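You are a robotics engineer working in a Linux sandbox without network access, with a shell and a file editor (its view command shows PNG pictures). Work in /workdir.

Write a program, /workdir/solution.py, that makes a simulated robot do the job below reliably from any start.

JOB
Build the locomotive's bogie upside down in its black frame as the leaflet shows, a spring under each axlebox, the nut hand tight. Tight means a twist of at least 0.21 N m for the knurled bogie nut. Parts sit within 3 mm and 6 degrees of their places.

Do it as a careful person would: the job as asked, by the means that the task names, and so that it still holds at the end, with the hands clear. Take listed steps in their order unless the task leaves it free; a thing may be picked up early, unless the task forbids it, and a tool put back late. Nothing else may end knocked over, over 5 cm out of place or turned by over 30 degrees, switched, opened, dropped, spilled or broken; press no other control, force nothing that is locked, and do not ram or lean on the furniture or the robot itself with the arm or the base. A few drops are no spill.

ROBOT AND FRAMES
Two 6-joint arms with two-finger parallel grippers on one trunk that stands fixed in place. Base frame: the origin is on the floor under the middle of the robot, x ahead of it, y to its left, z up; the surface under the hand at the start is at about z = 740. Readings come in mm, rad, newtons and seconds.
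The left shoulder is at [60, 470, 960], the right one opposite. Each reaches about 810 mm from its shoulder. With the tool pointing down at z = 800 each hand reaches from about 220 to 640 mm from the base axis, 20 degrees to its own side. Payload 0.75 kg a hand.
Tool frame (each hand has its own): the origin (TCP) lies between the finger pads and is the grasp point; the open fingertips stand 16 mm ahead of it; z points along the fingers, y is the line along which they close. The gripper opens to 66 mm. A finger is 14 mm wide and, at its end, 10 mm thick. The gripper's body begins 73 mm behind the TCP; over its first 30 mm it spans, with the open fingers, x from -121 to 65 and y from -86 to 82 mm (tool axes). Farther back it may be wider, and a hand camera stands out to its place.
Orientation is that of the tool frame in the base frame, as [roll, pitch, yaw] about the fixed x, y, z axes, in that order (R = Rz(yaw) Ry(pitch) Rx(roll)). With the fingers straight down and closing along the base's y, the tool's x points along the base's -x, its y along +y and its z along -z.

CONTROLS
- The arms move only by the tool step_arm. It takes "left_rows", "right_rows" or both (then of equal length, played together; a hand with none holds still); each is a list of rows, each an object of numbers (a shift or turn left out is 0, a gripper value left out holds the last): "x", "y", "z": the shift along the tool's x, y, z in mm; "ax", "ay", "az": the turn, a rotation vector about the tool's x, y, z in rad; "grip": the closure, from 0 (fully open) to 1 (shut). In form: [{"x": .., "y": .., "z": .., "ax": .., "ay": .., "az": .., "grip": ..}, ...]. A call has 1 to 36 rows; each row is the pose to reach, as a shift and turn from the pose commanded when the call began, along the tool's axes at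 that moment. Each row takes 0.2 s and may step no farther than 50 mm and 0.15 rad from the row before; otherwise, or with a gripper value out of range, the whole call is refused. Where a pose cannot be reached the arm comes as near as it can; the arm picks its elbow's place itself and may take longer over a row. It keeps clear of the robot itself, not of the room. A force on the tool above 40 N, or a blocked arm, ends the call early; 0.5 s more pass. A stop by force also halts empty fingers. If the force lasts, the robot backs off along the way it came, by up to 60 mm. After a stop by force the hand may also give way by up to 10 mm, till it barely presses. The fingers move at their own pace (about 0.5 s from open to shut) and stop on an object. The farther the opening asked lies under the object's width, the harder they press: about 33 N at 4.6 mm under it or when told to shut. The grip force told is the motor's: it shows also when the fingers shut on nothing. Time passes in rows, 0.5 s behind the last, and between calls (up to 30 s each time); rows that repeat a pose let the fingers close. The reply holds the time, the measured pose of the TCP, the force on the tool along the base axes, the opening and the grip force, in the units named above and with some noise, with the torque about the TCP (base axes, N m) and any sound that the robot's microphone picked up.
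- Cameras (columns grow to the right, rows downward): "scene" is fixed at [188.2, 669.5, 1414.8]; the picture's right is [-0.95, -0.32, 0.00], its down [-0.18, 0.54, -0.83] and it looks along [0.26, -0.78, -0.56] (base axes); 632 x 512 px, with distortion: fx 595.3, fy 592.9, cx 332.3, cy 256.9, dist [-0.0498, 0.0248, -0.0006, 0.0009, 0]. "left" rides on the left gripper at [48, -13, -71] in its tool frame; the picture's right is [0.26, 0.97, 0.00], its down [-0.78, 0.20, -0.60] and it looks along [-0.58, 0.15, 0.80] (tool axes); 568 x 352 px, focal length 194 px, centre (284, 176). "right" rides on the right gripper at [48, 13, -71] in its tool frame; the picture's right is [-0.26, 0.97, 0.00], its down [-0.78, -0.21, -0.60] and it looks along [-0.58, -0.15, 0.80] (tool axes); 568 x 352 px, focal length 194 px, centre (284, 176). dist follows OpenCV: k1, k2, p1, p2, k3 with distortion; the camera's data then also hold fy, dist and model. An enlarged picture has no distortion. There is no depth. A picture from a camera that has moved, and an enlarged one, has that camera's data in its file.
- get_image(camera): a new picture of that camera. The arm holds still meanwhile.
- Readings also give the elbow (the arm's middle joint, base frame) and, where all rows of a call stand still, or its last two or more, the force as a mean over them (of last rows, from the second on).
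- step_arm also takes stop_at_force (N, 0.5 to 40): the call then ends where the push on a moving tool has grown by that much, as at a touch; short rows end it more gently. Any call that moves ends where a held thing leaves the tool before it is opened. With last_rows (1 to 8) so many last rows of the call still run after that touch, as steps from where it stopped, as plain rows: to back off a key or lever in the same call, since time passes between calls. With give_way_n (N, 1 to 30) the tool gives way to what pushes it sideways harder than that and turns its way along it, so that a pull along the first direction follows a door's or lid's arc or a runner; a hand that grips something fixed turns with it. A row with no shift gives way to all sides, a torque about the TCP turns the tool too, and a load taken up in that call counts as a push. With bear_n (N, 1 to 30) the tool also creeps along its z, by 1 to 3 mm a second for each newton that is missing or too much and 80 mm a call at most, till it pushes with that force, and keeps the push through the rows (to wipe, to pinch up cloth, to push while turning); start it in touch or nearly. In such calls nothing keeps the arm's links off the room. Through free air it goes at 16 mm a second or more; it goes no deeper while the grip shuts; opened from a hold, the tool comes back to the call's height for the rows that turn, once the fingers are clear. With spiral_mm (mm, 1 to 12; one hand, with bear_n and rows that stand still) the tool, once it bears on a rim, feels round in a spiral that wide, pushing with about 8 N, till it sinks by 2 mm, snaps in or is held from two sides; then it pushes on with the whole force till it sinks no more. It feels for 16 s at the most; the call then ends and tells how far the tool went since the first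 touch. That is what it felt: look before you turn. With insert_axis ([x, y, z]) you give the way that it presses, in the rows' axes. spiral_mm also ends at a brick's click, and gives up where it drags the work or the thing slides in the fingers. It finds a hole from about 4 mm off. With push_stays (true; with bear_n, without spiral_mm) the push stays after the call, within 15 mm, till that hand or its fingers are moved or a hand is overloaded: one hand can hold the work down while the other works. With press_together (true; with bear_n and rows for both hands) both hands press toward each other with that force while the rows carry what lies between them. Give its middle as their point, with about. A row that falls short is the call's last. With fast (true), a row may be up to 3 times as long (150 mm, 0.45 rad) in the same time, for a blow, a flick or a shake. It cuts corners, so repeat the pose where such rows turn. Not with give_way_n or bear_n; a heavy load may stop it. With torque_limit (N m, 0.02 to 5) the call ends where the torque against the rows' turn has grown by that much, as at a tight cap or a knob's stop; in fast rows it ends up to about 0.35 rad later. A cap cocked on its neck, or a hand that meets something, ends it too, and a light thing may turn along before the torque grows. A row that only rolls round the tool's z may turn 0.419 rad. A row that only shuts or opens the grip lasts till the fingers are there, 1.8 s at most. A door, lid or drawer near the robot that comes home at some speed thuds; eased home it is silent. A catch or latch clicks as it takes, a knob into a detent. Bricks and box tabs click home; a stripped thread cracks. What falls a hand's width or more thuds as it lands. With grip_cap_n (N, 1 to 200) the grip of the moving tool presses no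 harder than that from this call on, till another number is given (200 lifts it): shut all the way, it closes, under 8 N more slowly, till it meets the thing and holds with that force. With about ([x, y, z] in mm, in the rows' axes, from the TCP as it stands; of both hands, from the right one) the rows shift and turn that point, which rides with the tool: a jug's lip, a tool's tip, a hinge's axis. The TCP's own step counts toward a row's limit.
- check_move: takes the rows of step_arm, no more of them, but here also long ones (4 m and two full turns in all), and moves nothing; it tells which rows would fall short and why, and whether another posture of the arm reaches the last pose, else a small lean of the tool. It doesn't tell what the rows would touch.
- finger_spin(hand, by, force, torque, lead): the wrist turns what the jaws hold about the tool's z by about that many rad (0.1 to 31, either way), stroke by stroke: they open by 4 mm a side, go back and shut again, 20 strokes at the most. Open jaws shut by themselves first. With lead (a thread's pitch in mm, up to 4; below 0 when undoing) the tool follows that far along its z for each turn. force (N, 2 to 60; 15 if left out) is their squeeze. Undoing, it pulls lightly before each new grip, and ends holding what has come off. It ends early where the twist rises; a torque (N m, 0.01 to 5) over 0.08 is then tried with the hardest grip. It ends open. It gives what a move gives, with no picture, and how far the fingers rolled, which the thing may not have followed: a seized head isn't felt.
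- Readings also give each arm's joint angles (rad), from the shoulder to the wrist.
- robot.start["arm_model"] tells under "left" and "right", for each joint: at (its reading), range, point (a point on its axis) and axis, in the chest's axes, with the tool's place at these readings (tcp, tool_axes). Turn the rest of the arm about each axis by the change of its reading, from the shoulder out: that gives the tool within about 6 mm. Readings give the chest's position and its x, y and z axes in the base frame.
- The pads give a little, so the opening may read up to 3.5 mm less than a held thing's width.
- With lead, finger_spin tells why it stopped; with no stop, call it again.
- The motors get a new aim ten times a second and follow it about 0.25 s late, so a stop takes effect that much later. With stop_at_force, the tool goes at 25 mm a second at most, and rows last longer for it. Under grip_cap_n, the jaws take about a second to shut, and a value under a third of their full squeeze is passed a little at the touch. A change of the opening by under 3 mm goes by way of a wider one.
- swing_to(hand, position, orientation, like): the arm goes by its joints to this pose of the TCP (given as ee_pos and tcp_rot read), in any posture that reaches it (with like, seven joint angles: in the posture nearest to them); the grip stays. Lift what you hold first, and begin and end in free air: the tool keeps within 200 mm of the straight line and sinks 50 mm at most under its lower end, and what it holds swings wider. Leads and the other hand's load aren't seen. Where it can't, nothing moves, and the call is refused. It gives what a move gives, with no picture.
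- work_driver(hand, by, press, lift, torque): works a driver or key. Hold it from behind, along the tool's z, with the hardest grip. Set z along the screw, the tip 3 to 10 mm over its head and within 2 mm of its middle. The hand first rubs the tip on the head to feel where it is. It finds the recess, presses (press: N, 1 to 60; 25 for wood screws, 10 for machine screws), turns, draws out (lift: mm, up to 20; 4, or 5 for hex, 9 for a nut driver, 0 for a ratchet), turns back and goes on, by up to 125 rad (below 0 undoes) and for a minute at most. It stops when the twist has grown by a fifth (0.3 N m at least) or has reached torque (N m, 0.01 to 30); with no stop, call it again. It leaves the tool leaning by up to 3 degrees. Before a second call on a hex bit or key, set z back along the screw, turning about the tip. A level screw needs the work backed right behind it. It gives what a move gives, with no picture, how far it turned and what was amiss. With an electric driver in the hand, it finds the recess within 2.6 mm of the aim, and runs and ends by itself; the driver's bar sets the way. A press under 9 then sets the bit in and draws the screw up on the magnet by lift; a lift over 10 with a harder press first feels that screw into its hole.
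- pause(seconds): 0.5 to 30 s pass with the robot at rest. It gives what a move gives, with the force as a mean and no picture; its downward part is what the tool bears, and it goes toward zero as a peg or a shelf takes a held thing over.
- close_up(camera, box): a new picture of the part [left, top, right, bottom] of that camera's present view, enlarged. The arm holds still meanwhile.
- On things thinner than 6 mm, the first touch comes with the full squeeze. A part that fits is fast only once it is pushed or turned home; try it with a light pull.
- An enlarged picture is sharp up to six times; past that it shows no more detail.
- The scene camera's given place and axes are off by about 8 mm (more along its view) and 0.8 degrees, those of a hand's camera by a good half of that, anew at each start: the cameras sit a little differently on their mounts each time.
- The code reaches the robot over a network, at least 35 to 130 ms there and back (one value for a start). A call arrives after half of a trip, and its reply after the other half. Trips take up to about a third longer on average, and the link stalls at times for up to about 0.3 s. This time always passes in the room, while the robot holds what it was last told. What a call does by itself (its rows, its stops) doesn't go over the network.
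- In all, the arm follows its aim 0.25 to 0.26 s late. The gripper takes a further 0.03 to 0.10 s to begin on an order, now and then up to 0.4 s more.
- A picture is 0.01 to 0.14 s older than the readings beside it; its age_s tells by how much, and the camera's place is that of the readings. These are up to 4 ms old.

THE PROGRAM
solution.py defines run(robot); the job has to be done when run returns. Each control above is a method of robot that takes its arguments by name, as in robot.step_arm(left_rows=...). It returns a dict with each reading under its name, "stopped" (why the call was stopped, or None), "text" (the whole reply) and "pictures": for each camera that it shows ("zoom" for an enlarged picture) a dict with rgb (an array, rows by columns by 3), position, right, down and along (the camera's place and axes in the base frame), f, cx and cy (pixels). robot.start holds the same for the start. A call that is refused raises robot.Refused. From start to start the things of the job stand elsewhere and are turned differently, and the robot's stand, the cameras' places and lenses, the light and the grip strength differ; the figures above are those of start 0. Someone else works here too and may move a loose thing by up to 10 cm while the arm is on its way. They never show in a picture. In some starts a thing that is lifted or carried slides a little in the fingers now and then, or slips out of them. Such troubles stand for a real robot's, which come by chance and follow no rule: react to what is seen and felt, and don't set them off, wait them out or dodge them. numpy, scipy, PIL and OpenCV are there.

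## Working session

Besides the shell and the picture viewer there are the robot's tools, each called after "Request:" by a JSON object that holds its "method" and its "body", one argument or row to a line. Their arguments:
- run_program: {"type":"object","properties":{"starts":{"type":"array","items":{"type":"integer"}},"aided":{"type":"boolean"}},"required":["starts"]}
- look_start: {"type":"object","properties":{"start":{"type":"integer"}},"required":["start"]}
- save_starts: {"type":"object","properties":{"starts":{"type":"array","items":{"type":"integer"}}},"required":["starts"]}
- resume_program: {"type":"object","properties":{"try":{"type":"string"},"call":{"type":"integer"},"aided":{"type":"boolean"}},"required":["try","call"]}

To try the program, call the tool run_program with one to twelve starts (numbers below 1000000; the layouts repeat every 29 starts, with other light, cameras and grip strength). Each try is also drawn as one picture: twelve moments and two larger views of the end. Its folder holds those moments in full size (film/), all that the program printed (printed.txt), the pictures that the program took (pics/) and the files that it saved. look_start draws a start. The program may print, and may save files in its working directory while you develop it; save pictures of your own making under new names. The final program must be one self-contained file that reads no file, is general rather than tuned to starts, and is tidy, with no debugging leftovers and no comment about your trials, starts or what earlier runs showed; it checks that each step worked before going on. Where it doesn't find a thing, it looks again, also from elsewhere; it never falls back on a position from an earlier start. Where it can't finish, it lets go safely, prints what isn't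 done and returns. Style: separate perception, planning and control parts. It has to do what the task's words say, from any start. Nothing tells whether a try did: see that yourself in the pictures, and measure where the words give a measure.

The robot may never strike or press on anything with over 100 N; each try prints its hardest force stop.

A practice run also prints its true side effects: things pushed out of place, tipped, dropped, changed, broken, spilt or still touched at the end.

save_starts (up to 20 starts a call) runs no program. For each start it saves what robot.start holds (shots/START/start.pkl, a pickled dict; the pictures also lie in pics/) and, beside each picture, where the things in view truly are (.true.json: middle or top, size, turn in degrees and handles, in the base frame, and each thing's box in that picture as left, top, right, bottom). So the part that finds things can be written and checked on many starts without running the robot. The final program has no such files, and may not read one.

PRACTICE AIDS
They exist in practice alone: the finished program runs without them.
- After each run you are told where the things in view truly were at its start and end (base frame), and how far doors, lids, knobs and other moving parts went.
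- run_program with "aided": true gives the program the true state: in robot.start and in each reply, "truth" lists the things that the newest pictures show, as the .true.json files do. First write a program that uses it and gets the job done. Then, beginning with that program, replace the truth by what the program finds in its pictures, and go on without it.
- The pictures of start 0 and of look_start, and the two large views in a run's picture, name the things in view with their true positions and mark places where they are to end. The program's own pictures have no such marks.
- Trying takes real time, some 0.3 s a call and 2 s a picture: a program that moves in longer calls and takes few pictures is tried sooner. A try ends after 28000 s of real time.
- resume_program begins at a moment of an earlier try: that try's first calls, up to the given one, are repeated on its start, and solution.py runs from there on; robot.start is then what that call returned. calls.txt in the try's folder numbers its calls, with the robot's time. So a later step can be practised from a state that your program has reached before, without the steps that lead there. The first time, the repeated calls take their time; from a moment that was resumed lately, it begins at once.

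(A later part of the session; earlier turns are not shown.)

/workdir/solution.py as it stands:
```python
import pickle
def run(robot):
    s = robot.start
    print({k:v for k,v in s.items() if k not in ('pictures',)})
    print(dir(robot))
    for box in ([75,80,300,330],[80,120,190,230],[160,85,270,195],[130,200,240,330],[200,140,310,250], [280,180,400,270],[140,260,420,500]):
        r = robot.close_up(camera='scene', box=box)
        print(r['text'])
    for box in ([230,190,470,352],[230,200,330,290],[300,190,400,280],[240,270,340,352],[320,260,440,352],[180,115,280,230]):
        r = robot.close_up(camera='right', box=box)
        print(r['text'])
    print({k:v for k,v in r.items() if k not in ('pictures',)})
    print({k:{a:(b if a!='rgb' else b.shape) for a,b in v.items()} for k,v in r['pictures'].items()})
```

View /tmp/a.png

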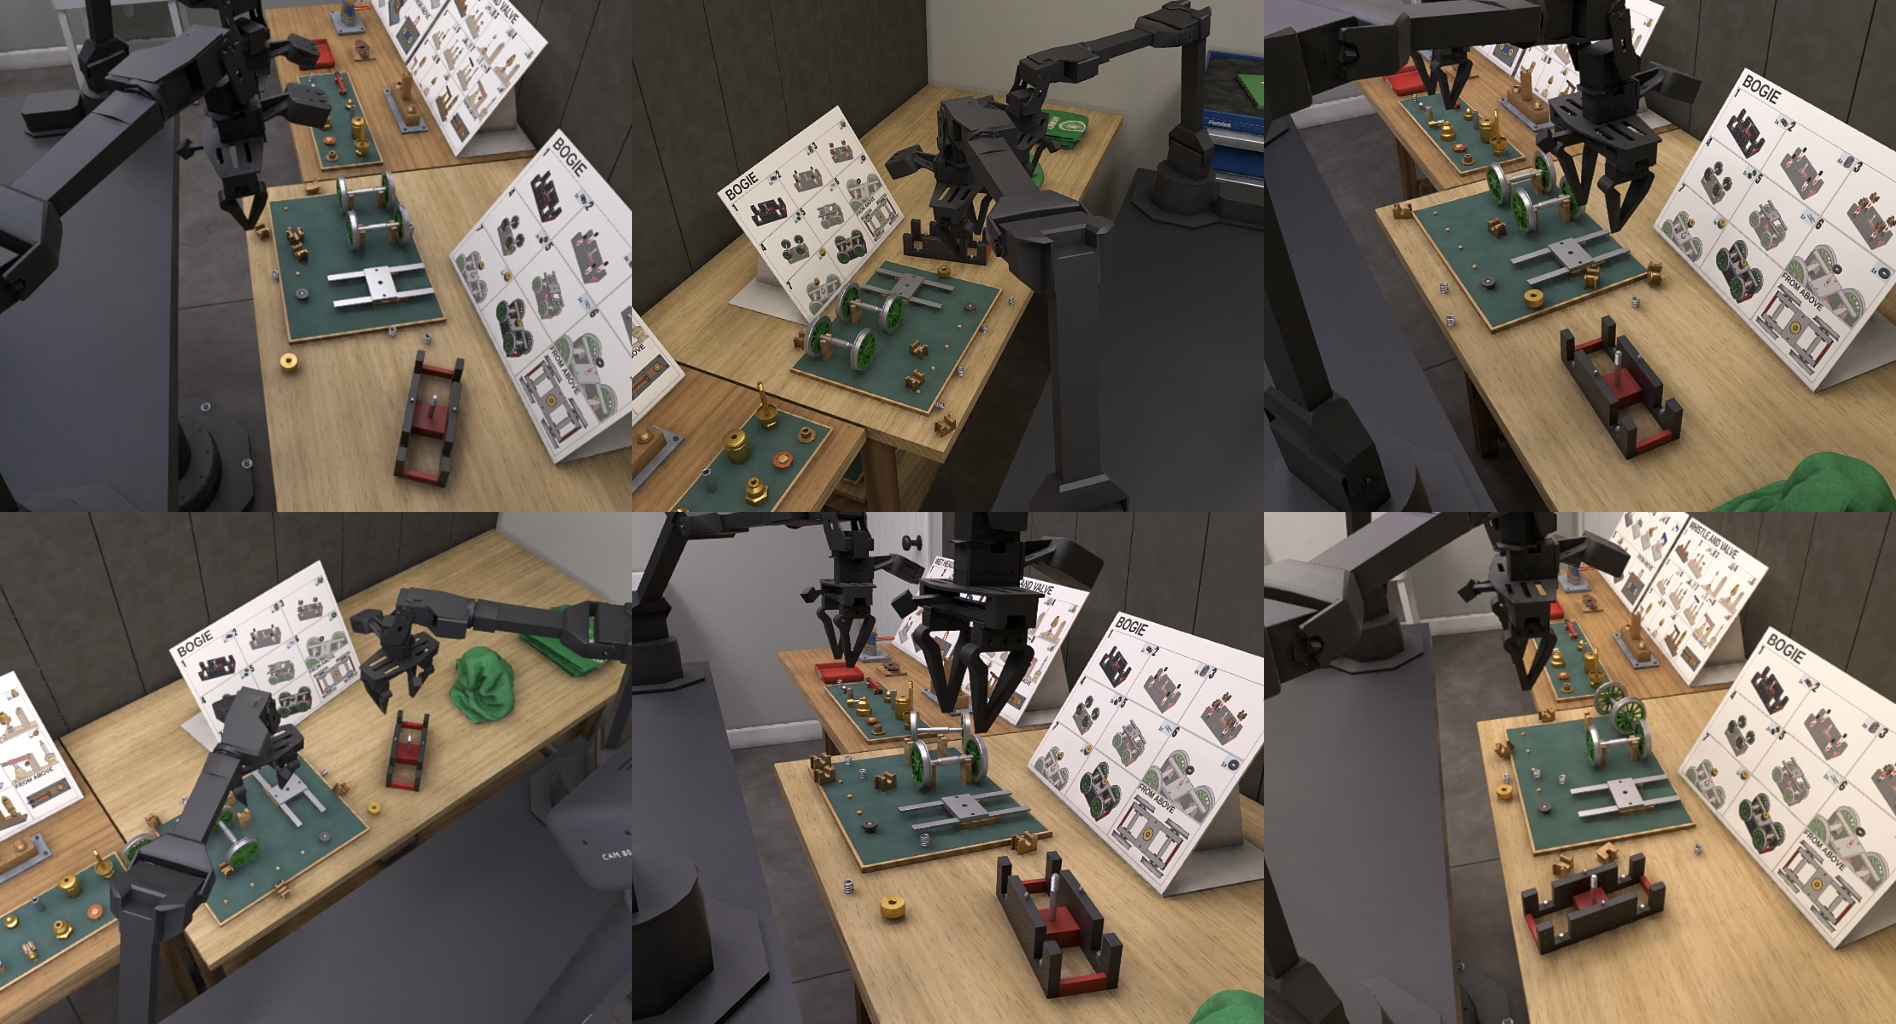

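```bash
cd /workdir; python3 -c "
import json,pickle,glob
for s in range(8,15):
    th={}
    for c in ('scene','left','right'):
        for t in json.load(open(f'shots/{s}/pics/000_{c}.true.json'))['things']:
            th[(t['name'],tuple(t['centre']))]=t
    st=pickle.load(open(f'shots/{s}/start.pkl','rb'))
    print('START',s, st['left_ee_pos'], st['right_ee_pos'], st['pictures']['scene']['position'])
    o=[]
    for k in sorted(th):
        t=th[k]; o.append(t['name'].split()[-1][:6]+' %d,%d,%d y%d t%d'%(*t['centre'],t['yaw'],t['tilt']))
    print('   ',' | '.join(o))
"
python3 -c "
from PIL import Image
W=Image.new('RGB',(632*3,512*2))
for i in range(6):
    W.paste(Image.open(f'/workdir/shots/{i+7}/pics/000_scene.png'),((i%3)*632,(i//3)*512))
W.save('/tmp/a.png')"
```

```text
START 8 [281.5, 63.1, 1052.2] [369.6, -194.8, 1027.9] [-280.7  454.6 1109.1]
    frame 515,-371,779 y162 t0 | board 487,45,766 y-90 t0 | spring 337,274,747 y-26 t0 | spring 373,241,746 y179 t90 | spring 501,-147,747 y-94 t0 | spring 597,-130,757 y136 t0 | axlebo 325,63,751 y-130 t0 | axlebo 329,-45,751 y-69 t0 | axlebo 380,153,761 y41 t0 | axlebo 541,256,751 y171 t0 | plate 525,-50,764 y0 t0 | nut 580,-267,749 y175 t0 | washer 387,-45,760 y-90 t0 | set 545,65,791 y-90 t8 | set 545,170,791 y-90 t8
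START 9 [348.7, 50.5, 1006.8] [327.6, -259.8, 1098.4] [ 116.8  705.5 1162.3]
    frame 573,-409,779 y-179 t0 | board 537,-5,766 y-90 t0 | spring 378,-197,747 y166 t0 | spring 391,-97,747 y127 t0 | spring 493,-229,747 y95 t0 | spring 504,120,757 y-46 t0 | axlebo 375,82,749 y57 t90 | axlebo 381,-155,751 y109 t0 | axlebo 475,-284,751 y-67 t0 | axlebo 555,81,761 y28 t0 | plate 575,-100,764 y0 t0 | nut 476,28,759 y52 t0 | washer 437,-95,760 y-90 t0 | set 595,15,791 y-90 t11 | set 631,209,779 y-100 t45 | disc 559,293,758 y-90 t0
START 10 [337.6, 101.1, 996.9] [448.2, -283.8, 1008.0] [ 253.4 -327.8 1733.9]
    frame 523,-347,779 y-12 t0 | leafle 766,-187,873 y-83 t0 | board 487,45,766 y-90 t0 | spring 326,95,747 y71 t0 | spring 379,62,757 y-115 t0 | spring 413,-165,747 y-15 t0 | spring 514,219,757 y65 t0 | axlebo 349,-168,751 y1 t0 | axlebo 447,199,761 y52 t0 | axlebo 467,-126,761 y-25 t0 | axlebo 477,-175,751 y144 t0 | plate 525,-50,764 y0 t0 | nut 342,-104,752 y3 t49 | washer 387,-45,760 y-90 t0 | set 545,64,791 y-90 t11 | set 598,220,783 y90 t11
START 11 [323.2, 142.2, 1052.4] [260.7, -124.7, 1089.3] [  95.3 -637.7 1511.8]
    frame 499,-284,779 y-64 t0 | board 487,45,766 y-90 t0 | spring 334,264,747 y124 t0 | spring 344,-110,746 y-90 t90 | spring 374,40,757 y-100 t0 | spring 451,18,757 y-113 t0 | axlebo 320,-148,751 y134 t0 | axlebo 331,11,751 y116 t0 | axlebo 429,121,761 y-167 t0 | axlebo 494,240,756 y108 t20 | plate 525,-50,764 y0 t0 | nut 356,-233,749 y-120 t0 | washer 387,-45,760 y-90 t0 | set 545,64,791 y-90 t8 | set 545,169,791 y-90 t8 | bowl 577,345,799 y-90 t0
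START 12 [340.6, 90.6, 1015.5] [363.1, -205.8, 1000.5] [ 132.2  696.  1363.2]
    frame 425,-239,779 y25 t0 | board 437,45,766 y-90 t0 | spring 268,105,747 y-71 t0 | spring 362,-126,757 y-61 t0 | spring 380,71,757 y169 t0 | spring 579,-110,746 y90 t90 | axlebo 318,138,761 y171 t0 | axlebo 405,-128,761 y-17 t0 | axlebo 451,201,761 y-10 t0 | axlebo 588,16,751 y-98 t0 | plate 475,-50,764 y0 t0 | nut 491,-152,754 y-180 t90 | washer 337,-45,760 y-90 t0 | set 495,64,791 y-90 t11 | set 641,319,779 y-118 t168 | disc 459,343,758 y-90 t0
START 13 [341.4, 86.9, 1002.8] [368.8, -195.3, 1015.7] [ 358.4 -824.7 1356.6]
    frame 560,-377,779 y38 t0 | board 587,45,766 y-90 t0 | spring 439,254,747 y140 t0 | spring 518,90,757 y-5 t0 | spring 529,-117,757 y96 t0 | spring 684,-247,747 y-29 t0 | axlebo 443,133,757 y-15 t26 | axlebo 473,47,761 y63 t0 | axlebo 486,-162,751 y-140 t0 | axlebo 546,127,761 y119 t0 | plate 625,-50,764 y0 t0 | nut 441,-115,750 y166 t11 | washer 487,-45,760 y-90 t0 | set 645,65,791 y-90 t11 | set 661,237,783 y67 t11 | disc 609,343,758 y-90 t0
START 14 [263.8, 119.2, 1072.3] [308.8, -172.2, 1064.8] [  64.5  704.4 1192. ]
    frame 417,-207,779 y8 t0 | board 487,45,766 y-90 t0 | spring 344,137,746 y-90 t90 | spring 389,112,757 y-86 t0 | spring 562,232,747 y103 t0 | axlebo 334,-25,751 y-15 t0 | axlebo 336,236,751 y-81 t0 | axlebo 389,210,761 y83 t0 | axlebo 569,-189,751 y171 t0 | plate 525,-50,764 y0 t0 | nut 327,66,749 y-65 t0 | washer 387,-45,760 y-90 t0 | set 545,64,791 y-90 t8 | set 545,169,791 y-90 t8
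```

View /tmp/a.png

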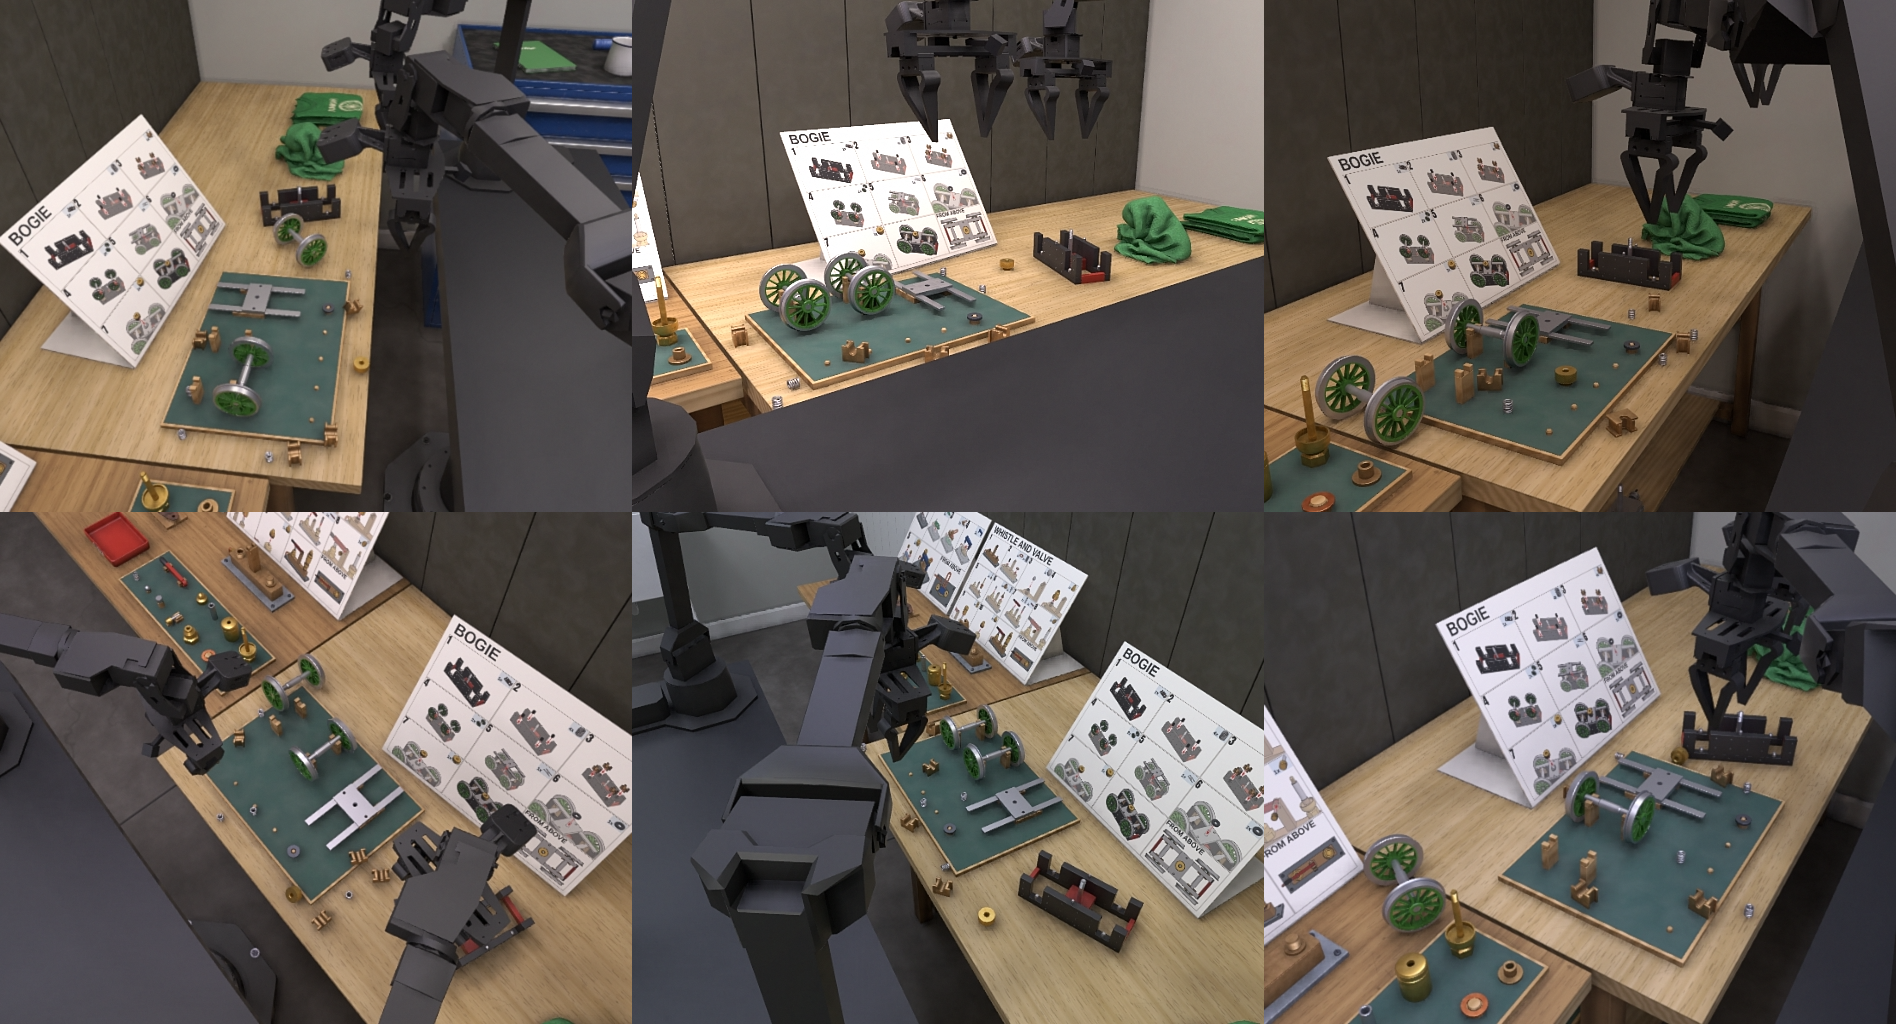

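```bash
mkdir -p /workdir/dev; cd /workdir; pip list 2>/dev/null | head -40; which gcc g++ cc clang; cat > dev/exp_base.py <<'EOF'
import numpy as np, pickle, os, time
from scipy.spatial.transform import Rotation as Rot
np.set_printoptions(precision=2, suppress=True, linewidth=200)
def R_of(rpy): return Rot.from_euler('xyz', rpy).as_matrix()
def down(yaw=0.0, lean=0.0, lean_dir=0.0):
    R0=np.diag([-1.,1,-1])
    ax=np.array([np.sin(lean_dir),-np.cos(lean_dir),0])
    return Rot.from_rotvec(ax*lean).as_matrix()@Rot.from_euler('z',yaw).as_matrix()@R0
class X:
    def __init__(s, robot):
        s.r=robot; s.last=robot.start; s.log=[]
        s.cmd={h:s.pose(h) for h in ('left','right')}
    def pose(s,h): return np.array(s.last[h+'_ee_pos']), R_of(s.last[h+'_tcp_rot'])
    def rec(s,r,tag=''):
        if 'left_ee_pos' in r: s.last=r
        s.log.append((tag,{k:v for k,v in r.items()},{k:v for k,v in s.last.items() if k not in('pictures','text')}, dict(s.cmd)))
        return r
    def go(s,h,p,R,grip=None,step=30,rstep=0.12,hold=0,tag='',**kw):
        p=np.array(p,float)
        p0,R0=s.cmd[h]
        d=R0.T@(p-p0); w=Rot.from_matrix(R0.T@R).as_rotvec()
        n=max(1,int(np.ceil(max(np.linalg.norm(d)/step,np.linalg.norm(w)/rstep))))
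        if n+hold>36:
            s.go(h,(p+p0)/2,R0@Rot.from_rotvec(w/2).as_matrix(),grip,step,rstep,**kw)
            return s.go(h,p,R,grip,step,rstep,hold,tag,**kw)
        rows=[]
        for i in list(range(1,n+1))+[n]*hold:
            t=i/n
            row=dict(zip(('x','y','z','ax','ay','az'),[float(v) for v in np.r_[d*t,w*t]]))
            if grip is not None: row['grip']=grip
            rows.append(row)
        s.cmd[h]=(p,R)
        r=s.rec(s.r.step_arm(**{h+'_rows':rows},**kw),tag)
        return r
    def err(s,h):
        p,R=s.pose(h); pc,Rc=s.cmd[h]
        return p-pc, np.degrees(Rot.from_matrix(R@Rc.T).as_rotvec())
    def img(s,c,tag=''): return s.rec(s.r.get_image(camera=c),tag)['pictures'][c]
    def zoom(s,c,box,tag=''): return s.rec(s.r.close_up(camera=c,box=[float(b) for b in box]),tag)['pictures']['zoom']
    def zoom_at(s,c,pic,P,mag,tag=''):
        d=np.array(P)-pic['position']; z=d@pic['along']
        u=pic['cx']+pic['f']*(d@pic['right'])/z; v=pic['cy']+pic['f']*(d@pic['down'])/z
        H,W=pic['rgb'].shape[:2]; w=W/mag/2; hh=H/mag/2
        u=np.clip(u,w,W-w); v=np.clip(v,hh,H-hh)
        return s.zoom(c,[u-w,v-hh,u+w,v+hh],tag)
    def save(s,name='log.pkl'): pickle.dump(s.log,open(name,'wb'))
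EOF
cat > /tmp/e.py <<'EOF'
def run(robot):
    print(os.getcwd(), os.listdir('.'), os.cpu_count())
    x=X(robot)
    t=time.time()
    r=x.go('right',[520,-150,1000],down(0,0.5,0)); print(r['text']); print(r.keys(), r.get('pictures',{}).keys(), x.err('right'), time.time()-t)
    t=time.time()
    r=robot.get_image(camera='right'); print(r['text'], r.keys(), time.time()-t)
    pic=r['pictures']['right']
    x.go('right',[500,-250,950],down(0.3,0.3,0)); print(x.err('right'))
    pic=x.img('right')
    lf=[t for t in x.last.get('truth',[]) if 'leaflet' in t['name']]
    print(lf)
    for u in (190,250,310):
        for v in (150,200,250):
            x.zoom('right',[u,v,u+110,v+68])
    print(robot.check_move(right_rows=[dict(x=-400,y=0,z=0)]))
    x.save()
EOF
cat dev/exp_base.py /tmp/e.py > solution.py
```

```text
which: no gcc in (/usr/local/sbin:/usr/local/bin:/usr/sbin:/usr/bin:/sbin:/bin)
which: no g++ in (/usr/local/sbin:/usr/local/bin:/usr/sbin:/usr/bin:/sbin:/bin)
which: no cc in (/usr/local/sbin:/usr/local/bin:/usr/sbin:/usr/bin:/sbin:/bin)
which: no clang in (/usr/local/sbin:/usr/local/bin:/usr/sbin:/usr/bin:/sbin:/bin)
```

Request:
{"method": "run_program", "body": {
  "starts": [0]
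}}

```text
start 0: the program ran to its end; ended at 4 s after 14 calls; force stops 0; side effects: none; picture: runs/003_start0/film.png
truly, at the start (base frame, mm): bogie frame middle [499.0, -334.0, 779.0], turned -14.0 degrees; bogie spring middle [357.0, 21.0, 757.0], turned 173.0 degrees; bronze axlebox middle [377.0, 73.0, 761.0], turned -30.0 degrees; bogie spring middle [283.0, 34.0, 746.0], turned -90.0 degrees; bronze axlebox middle [509.0, -159.0, 751.0], turned 3.0 degrees; bogie spring middle [385.0, 112.0, 757.0], turned -91.0 degrees; bronze axlebox middle [587.0, 23.0, 751.0], turned -115.0 degrees; bogie spring middle [283.0, 67.0, 746.0], turned -90.0 degrees; bronze axlebox middle [413.0, 204.0, 761.0], turned 25.0 degrees; wheel set middle [515.0, 220.0, 783.0], turned 138.0 degrees; wheel set middle [495.0, 64.0, 791.0], turned -90.0 degrees; keep plate middle [475.0, -50.0, 764.0], turned 0.0 degrees; thick washer middle [337.0, -45.0, 760.0], turned -90.0 degrees; knurled bogie nut middle [322.0, -259.0, 749.0], turned 37.0 degrees; bogie parts board middle [437.0, 44.0, 766.0], turned -90.0 degrees; whistle disc middle [459.0, 343.0, 758.0], turned -90.0 degrees
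truly, at the end (base frame, mm): bogie frame middle [499.0, -334.0, 779.0], turned -14.0 degrees; bogie spring middle [357.0, 21.0, 757.0], turned 173.0 degrees; bronze axlebox middle [377.0, 73.0, 761.0], turned -30.0 degrees; bogie spring middle [283.0, 34.0, 746.0], turned -90.0 degrees; bronze axlebox middle [509.0, -159.0, 751.0], turned 3.0 degrees; bogie spring middle [385.0, 112.0, 757.0], turned -91.0 degrees; bronze axlebox middle [587.0, 23.0, 751.0], turned -115.0 degrees; bogie spring middle [283.0, 67.0, 746.0], turned -90.0 degrees; bronze axlebox middle [413.0, 204.0, 761.0], turned 25.0 degrees; wheel set middle [515.0, 220.0, 783.0], turned 138.0 degrees; wheel set middle [495.0, 64.0, 791.0], turned -90.0 degrees; keep plate middle [475.0, -50.0, 764.0], turned 0.0 degrees; thick washer middle [337.0, -45.0, 760.0], turned -90.0 degrees; knurled bogie nut middle [322.0, -259.0, 749.0], turned 37.0 degrees; bogie parts board middle [437.0, 44.0, 766.0], turned -90.0 degrees; bogie leaflet middle [725.0, -184.0, 873.0], turned -93.0 degrees
/workdir/runs/003_start0 ['.link', 'solution.py', 'printed.txt', 'pics'] 2
time_s: 1.8
left_ee_pos: [343.2, 78.6, 966.3]
left_tcp_rot: [3.13, -0.01, 3.138]
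left_force: [-5.2, 6.5, -2.4]
left_torque: [-0.31, -0.05, 0.01]
left_finger_gap: 65.8
left_grip_force: 0.1
left_joint angles: [0.944, 0.468, 0.0, 1.218, 0.002, 1.471, 0.939]
left_elbow: [170.6, 317.8, 1200.0]
right_ee_pos: [516.6, -149.7, 999.6]
right_tcp_rot: [-3.14, 0.484, -3.141]
right_force: [-9.3, -8.0, -2.4]
right_torque: [-0.11, 0.27, -0.09]
right_finger_gap: 65.9
right_grip_force: 0.0
right_joint angles: [0.723, 0.457, 0.0, 1.201, -0.347, 1.134, 0.813]
right_elbow: [198.7, -346.4, 1204.1]
right joints allow a turn about the tool's z of: [2.094, -3.84]
chest position: [-0.0, 0.0, 960.1]
chest axes: [[1.0, 0.0, 0.0], [0.0, 1.0, 0.0], [0.0, 0.0, 1.0]]
dict_keys(['stopped', 'text', 'time_s', 'left_ee_pos', 'left_tcp_rot', 'left_force', 'left_torque', 'left_finger_gap', 'left_grip_force', 'left_joint angles', 'left_elbow', 'right_ee_pos', 'right_tcp_rot', 'right_force', 'right_torque', 'right_finger_gap', 'right_grip_force', 'right_joint angles', 'right_elbow', "right joints allow a turn about the tool's z of", 'chest position', 'chest axes', 'pictures']) dict_keys([]) (array([-3.4,  0.3, -0.4]), array([-0.08,  0.92, -0.01])) 0.8953020572662354
taken dict_keys(['stopped', 'text', 'taken', 'pictures']) 0.5050673484802246
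(array([ 2.3,  2. , -7.7]), array([-0.53,  0.86, -0.27]))
[]
{'stopped': None, 'text': 'right hand would fall short: row 1 (row 1: the arm is stretched; short by 270.0 mm and 0.0 rad; no clear posture reaches the last pose from here)', 'right hand would fall short': 'row 1 (row 1: the arm is stretched; short by 270.0 mm and 0.0 rad; no clear posture reaches the last pose from here)', 'pictures': {}}
```

```bash
cd /workdir; cat > dev/sheet.py <<'EOF'
import sys
from PIL import Image, ImageDraw
def sheet(files, out='/tmp/a.png', cols=3, scale=1.0, rot=0):
    ims=[Image.open(f).convert('RGB') for f in files]
    if rot: ims=[i.rotate(rot,expand=True) for i in ims]
    ims=[i.resize((int(i.width*scale),int(i.height*scale)),Image.LANCZOS) for i in ims]
    w=max(i.width for i in ims); h=max(i.height for i in ims)
    W=Image.new('RGB',(w*min(cols,len(ims)),h*((len(ims)+cols-1)//cols)))
    for k,i in enumerate(ims):
        ImageDraw.Draw(i).text((2,2),files[k].split('/')[-1],fill=(255,255,0))
        W.paste(i,((k%cols)*w,(k//cols)*h))
    W.save(out)
if __name__=='__main__':
    import glob
    run=sys.argv[1]; cols=int(sys.argv[2]); scale=float(sys.argv[3])
    d=glob.glob(f'/workdir/runs/{run}*')[0]
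    files=[]
    for a in sys.argv[4:]:
        lo,hi=(a.split('-')+[a])[:2] if '-' in a else (a,a)
        for n in range(int(lo),int(hi)+1): files+=sorted(glob.glob(f'{d}/pics/{n:03d}_*.png'))
    sheet(files,cols=cols,scale=scale)
EOF
ls runs/003_start0/pics | grep png | tr '\n' ' '; python3 dev/sheet.py 003 3 1 1-11
```

```text
000_left.png 000_right.png 000_scene.png 002_right.png 004_right.png 005_zoom.png 006_zoom.png 007_zoom.png 008_zoom.png 009_zoom.png 010_zoom.png 011_zoom.png 012_zoom.png 013_zoom.png 
```

View /tmp/a.png

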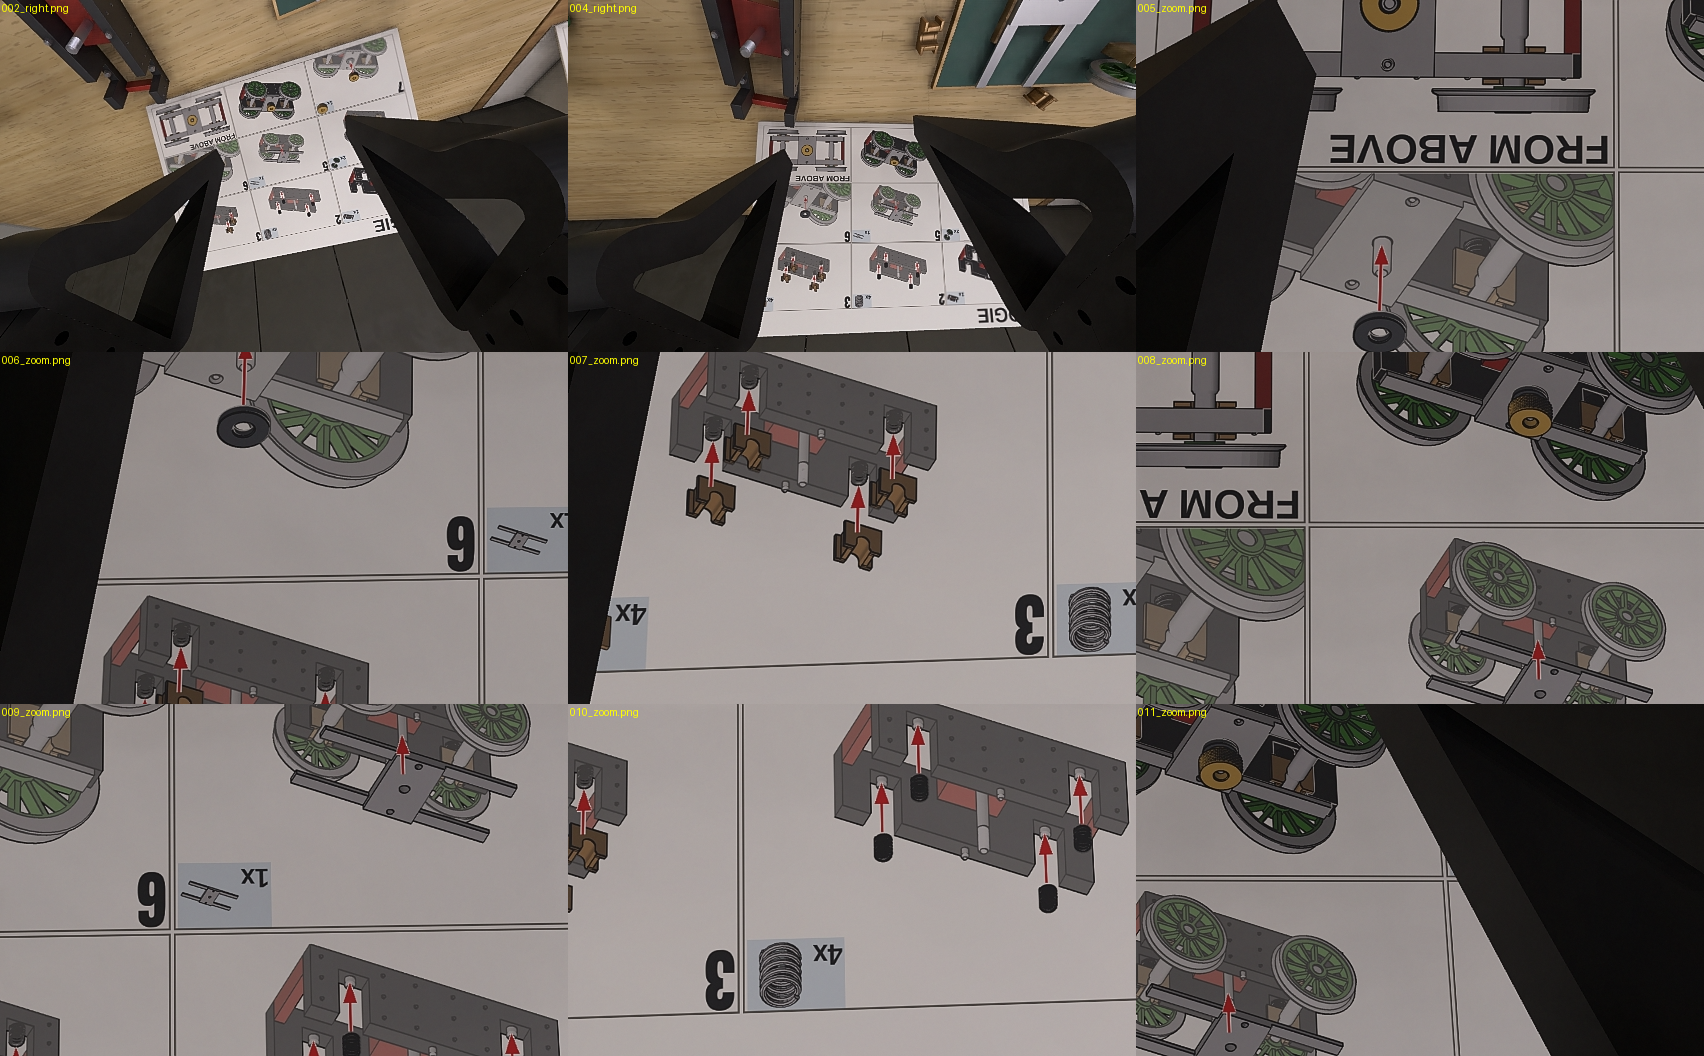

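```bash
cd /workdir; cat > /tmp/e.py <<'EOF'
def run(robot):
    x=X(robot)
    C=np.array([499,-334,779.]); a=np.radians(-14); ex=np.array([np.cos(a),np.sin(a),0]); ey=np.array([-np.sin(a),np.cos(a),0]); ez=np.array([0,0,1.])
    def view(P,yaw,lean,dist,mags,off=0,tag=''):
        R=down(yaw,lean,yaw)
        cam=np.array([48,13,-71.]); d=np.array([-0.40,-0.11,0.91])
        p=P-R@(cam+d*dist)
        cur=x.cmd['right'][0]
        x.go('right',[cur[0],cur[1],max(cur[2],900)],x.cmd['right'][1])
        x.go('right',[p[0],p[1],max(p[2],900)],R)
        r=x.go('right',p,R,hold=2); print(tag,p,r['stopped'],x.err('right'))
        pic=x.img('right',tag)
        for m,Q in mags: x.zoom_at('right',pic,Q,m,tag)
    view(C,a,-0.35,230,[(2,C),(5,C+55*ex),(5,C-55*ex),(5,C+20*ez)],tag='top')
    view(C,a+np.pi/2,-0.35,200,[(1.6,C),(4,C+55*ex),(4,C-55*ex),(4,C+20*ez)],tag='top2')
    view(C,a+np.pi/2,0.45,200,[(1.6,C),(4,C+55*ex),(4,C-55*ex),(4,C+20*ez)],tag='side')
    view(C,a,0.5,230,[(3,C)],tag='end')
    N=np.array([322,-259,749.])
    view(N,0.8,0.8,170,[(5,N)],tag='nut')
    view(N,0.8,-0.3,170,[(5,N)],tag='nut')
    A=np.array([509,-159,751.])
    view(A,0.05,-0.1,170,[(5,A)],tag='ab')
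    view(A,1.57,0.5,170,[(5,A)],tag='ab')
    view(A,0.05,0.6,170,[(5,A)],tag='ab')
    x.go('right',[400,-200,950],down(0.8))
    for g in (0,0.5,0.8,1.0):
        r=x.go('right',*x.cmd['right'],grip=g,hold=5); print(g,r['right_finger_gap'],r['right_grip_force'])
        x.img('right','grip')
    x.save()
EOF
cat dev/exp_base.py /tmp/e.py > solution.py
```

```text
(no output)
```

Request:
{"method": "run_program", "body": {
  "starts": [0],
  "aided": true
}}

```text
start 0: the program ran to its end; ended at 58 s after 63 calls; force stops 0; side effects: none; picture: runs/004_start0/film.png
truly, at the start (base frame, mm): bogie frame middle [499.0, -334.0, 779.0], turned -14.0 degrees; bogie spring middle [357.0, 21.0, 757.0], turned 173.0 degrees; bronze axlebox middle [377.0, 73.0, 761.0], turned -30.0 degrees; bogie spring middle [283.0, 34.0, 746.0], turned -90.0 degrees; bronze axlebox middle [509.0, -159.0, 751.0], turned 3.0 degrees; bogie spring middle [385.0, 112.0, 757.0], turned -91.0 degrees; bronze axlebox middle [587.0, 23.0, 751.0], turned -115.0 degrees; bogie spring middle [283.0, 67.0, 746.0], turned -90.0 degrees; bronze axlebox middle [413.0, 204.0, 761.0], turned 25.0 degrees; wheel set middle [515.0, 220.0, 783.0], turned 138.0 degrees; wheel set middle [495.0, 64.0, 791.0], turned -90.0 degrees; keep plate middle [475.0, -50.0, 764.0], turned 0.0 degrees; thick washer middle [337.0, -45.0, 760.0], turned -90.0 degrees; knurled bogie nut middle [322.0, -259.0, 749.0], turned 37.0 degrees; bogie parts board middle [437.0, 44.0, 766.0], turned -90.0 degrees; whistle disc middle [459.0, 343.0, 758.0], turned -90.0 degrees
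truly, at the end (base frame, mm): bogie frame middle [499.0, -334.0, 779.0], turned -14.0 degrees; bogie spring middle [357.0, 21.0, 757.0], turned 173.0 degrees; bronze axlebox middle [377.0, 73.0, 761.0], turned -30.0 degrees; bogie spring middle [283.0, 34.0, 746.0], turned -90.0 degrees; bronze axlebox middle [509.0, -159.0, 751.0], turned 3.0 degrees; bogie spring middle [385.0, 112.0, 757.0], turned -91.0 degrees; bronze axlebox middle [587.0, 23.0, 751.0], turned -115.0 degrees; bogie spring middle [283.0, 67.0, 746.0], turned -90.0 degrees; bronze axlebox middle [413.0, 204.0, 761.0], turned 25.0 degrees; wheel set middle [515.0, 220.0, 783.0], turned 138.0 degrees; wheel set middle [495.0, 64.0, 791.0], turned -90.0 degrees; keep plate middle [475.0, -50.0, 764.0], turned 0.0 degrees; thick washer middle [337.0, -45.0, 760.0], turned -90.0 degrees; knurled bogie nut middle [322.0, -259.0, 749.0], turned 37.0 degrees; bogie parts board middle [437.0, 44.0, 766.0], turned -90.0 degrees; whistle disc middle [459.0, 343.0, 758.0], turned -90.0 degrees
top [ 507.89 -323.54  924.  ] None (array([-1.49,  1.54,  1.4 ]), array([ 0.2 ,  0.01, -0.2 ]))
top2 [ 492.2  -324.06  894.24] None (array([ 0.9 ,  0.86, -4.64]), array([ 0.13,  0.78, -0.16]))
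side [ 471.62 -406.63  865.03] None (array([0.48, 1.33, 3.07]), array([ 0.57, -0.33,  0.2 ]))
end [ 400.17 -296.68  879.27] None (array([1.83, 0.18, 4.53]), array([ 0.51, -0.37, -0.15]))
nut [ 266.37 -308.1   792.97] None (array([ 30.83,   4.8 , 106.83]), array([ -0.62,   3.47, -13.29]))
nut [ 321.83 -250.99  834.87] None (array([ 46.17, -10.01, 101.93]), array([ -0.56,   3.56, -13.47]))
ab [ 497.19 -153.88  836.28] None (array([ 17.01, -68.12,  74.32]), array([-1.87,  7.95, -4.25]))
ab [ 503.25 -216.68  814.87] None (array([ 10.85, -69.42,  91.43]), array([-1.25,  6.26, -4.21]))
ab [ 445.03 -156.49  808.79] None (array([ 15.77, -64.61,  98.31]), array([-1.09,  6.23, -3.94]))
0 65.9 0.1
0.5 33.0 0.1
0.8 13.1 0.1
1.0 0.0 25.8
```

```bash
cd /workdir; ls runs/004_start0/pics | grep png | tr '\n' ' '; python3 -c "
import pickle
L=pickle.load(open('runs/004_start0/log.pkl','rb'))
for i,(t,r,l,c) in enumerate(L):
    tx=r['text']
    extra=[k for k in r if not k.startswith(('left_','right_','chest','time','pictures','text','stopped','truth','taken','right joints'))]
    if extra and 'zoom' not in r['pictures']: print(i+1,t,{k:r[k] for k in extra})
" | cut -c1-400; python3 dev/sheet.py 004 3 1 4-24
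```

```text
000_left.png 000_right.png 000_scene.png 004_right.png 005_zoom.png 006_zoom.png 007_zoom.png 008_zoom.png 013_right.png 014_zoom.png 015_zoom.png 016_zoom.png 017_zoom.png 022_right.png 023_zoom.png 024_zoom.png 025_zoom.png 026_zoom.png 031_right.png 032_zoom.png 037_right.png 038_zoom.png 043_right.png 044_zoom.png 048_right.png 049_zoom.png 054_right.png 056_zoom.png 061_right.png 062_zoom.png 065_right.png 068_right.png 070_right.png 072_right.png 31  {'right hand out of reach, approached as far as the arm can': "row 8 (row 8: the arm can't take that pose from this posture; short by 3.0 mm and 0.035 rad)"}
32  {'right hand out of reach, approached as far as the arm can': "row 1 (row 1: the arm can't take that pose from this posture; short by 23.0 mm and 0.0 rad)"}
41  {'right hand out of reach, approached as far as the arm can': 'row 6 (row 6: joint 5 at its end (1 is at the shoulder); short by 15.0 mm and 0.052 rad)'}
```

View /tmp/a.png

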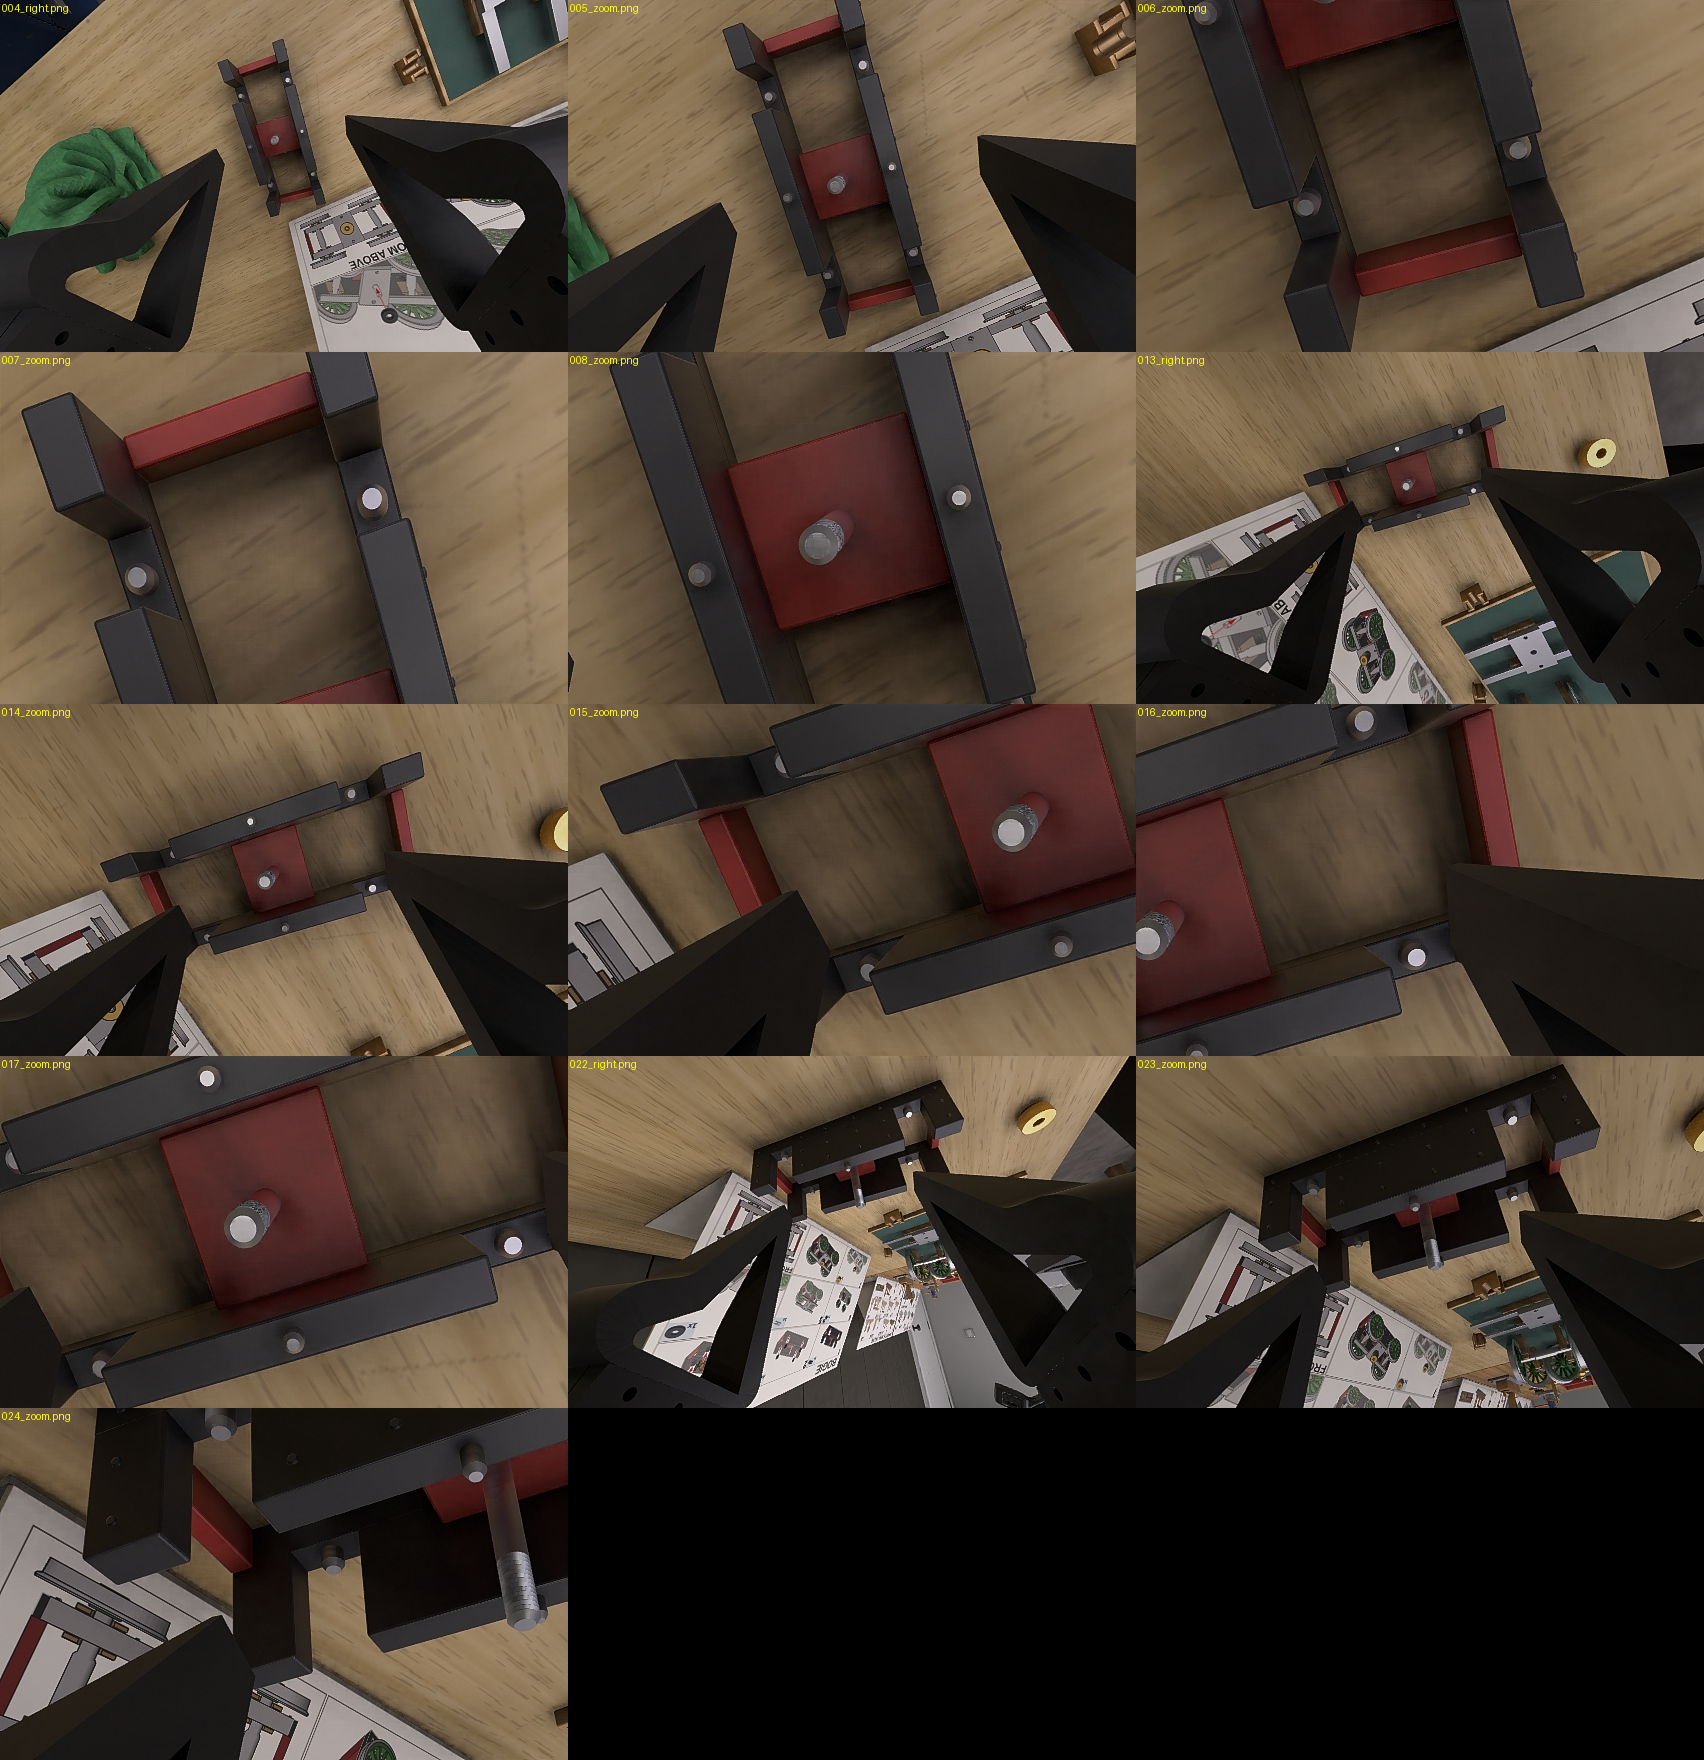

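```bash
cd /workdir; python3 dev/sheet.py 004 3 1 25 26 32 38 44 49 56 62 65 68 70 72
```

```text
(no output)
```

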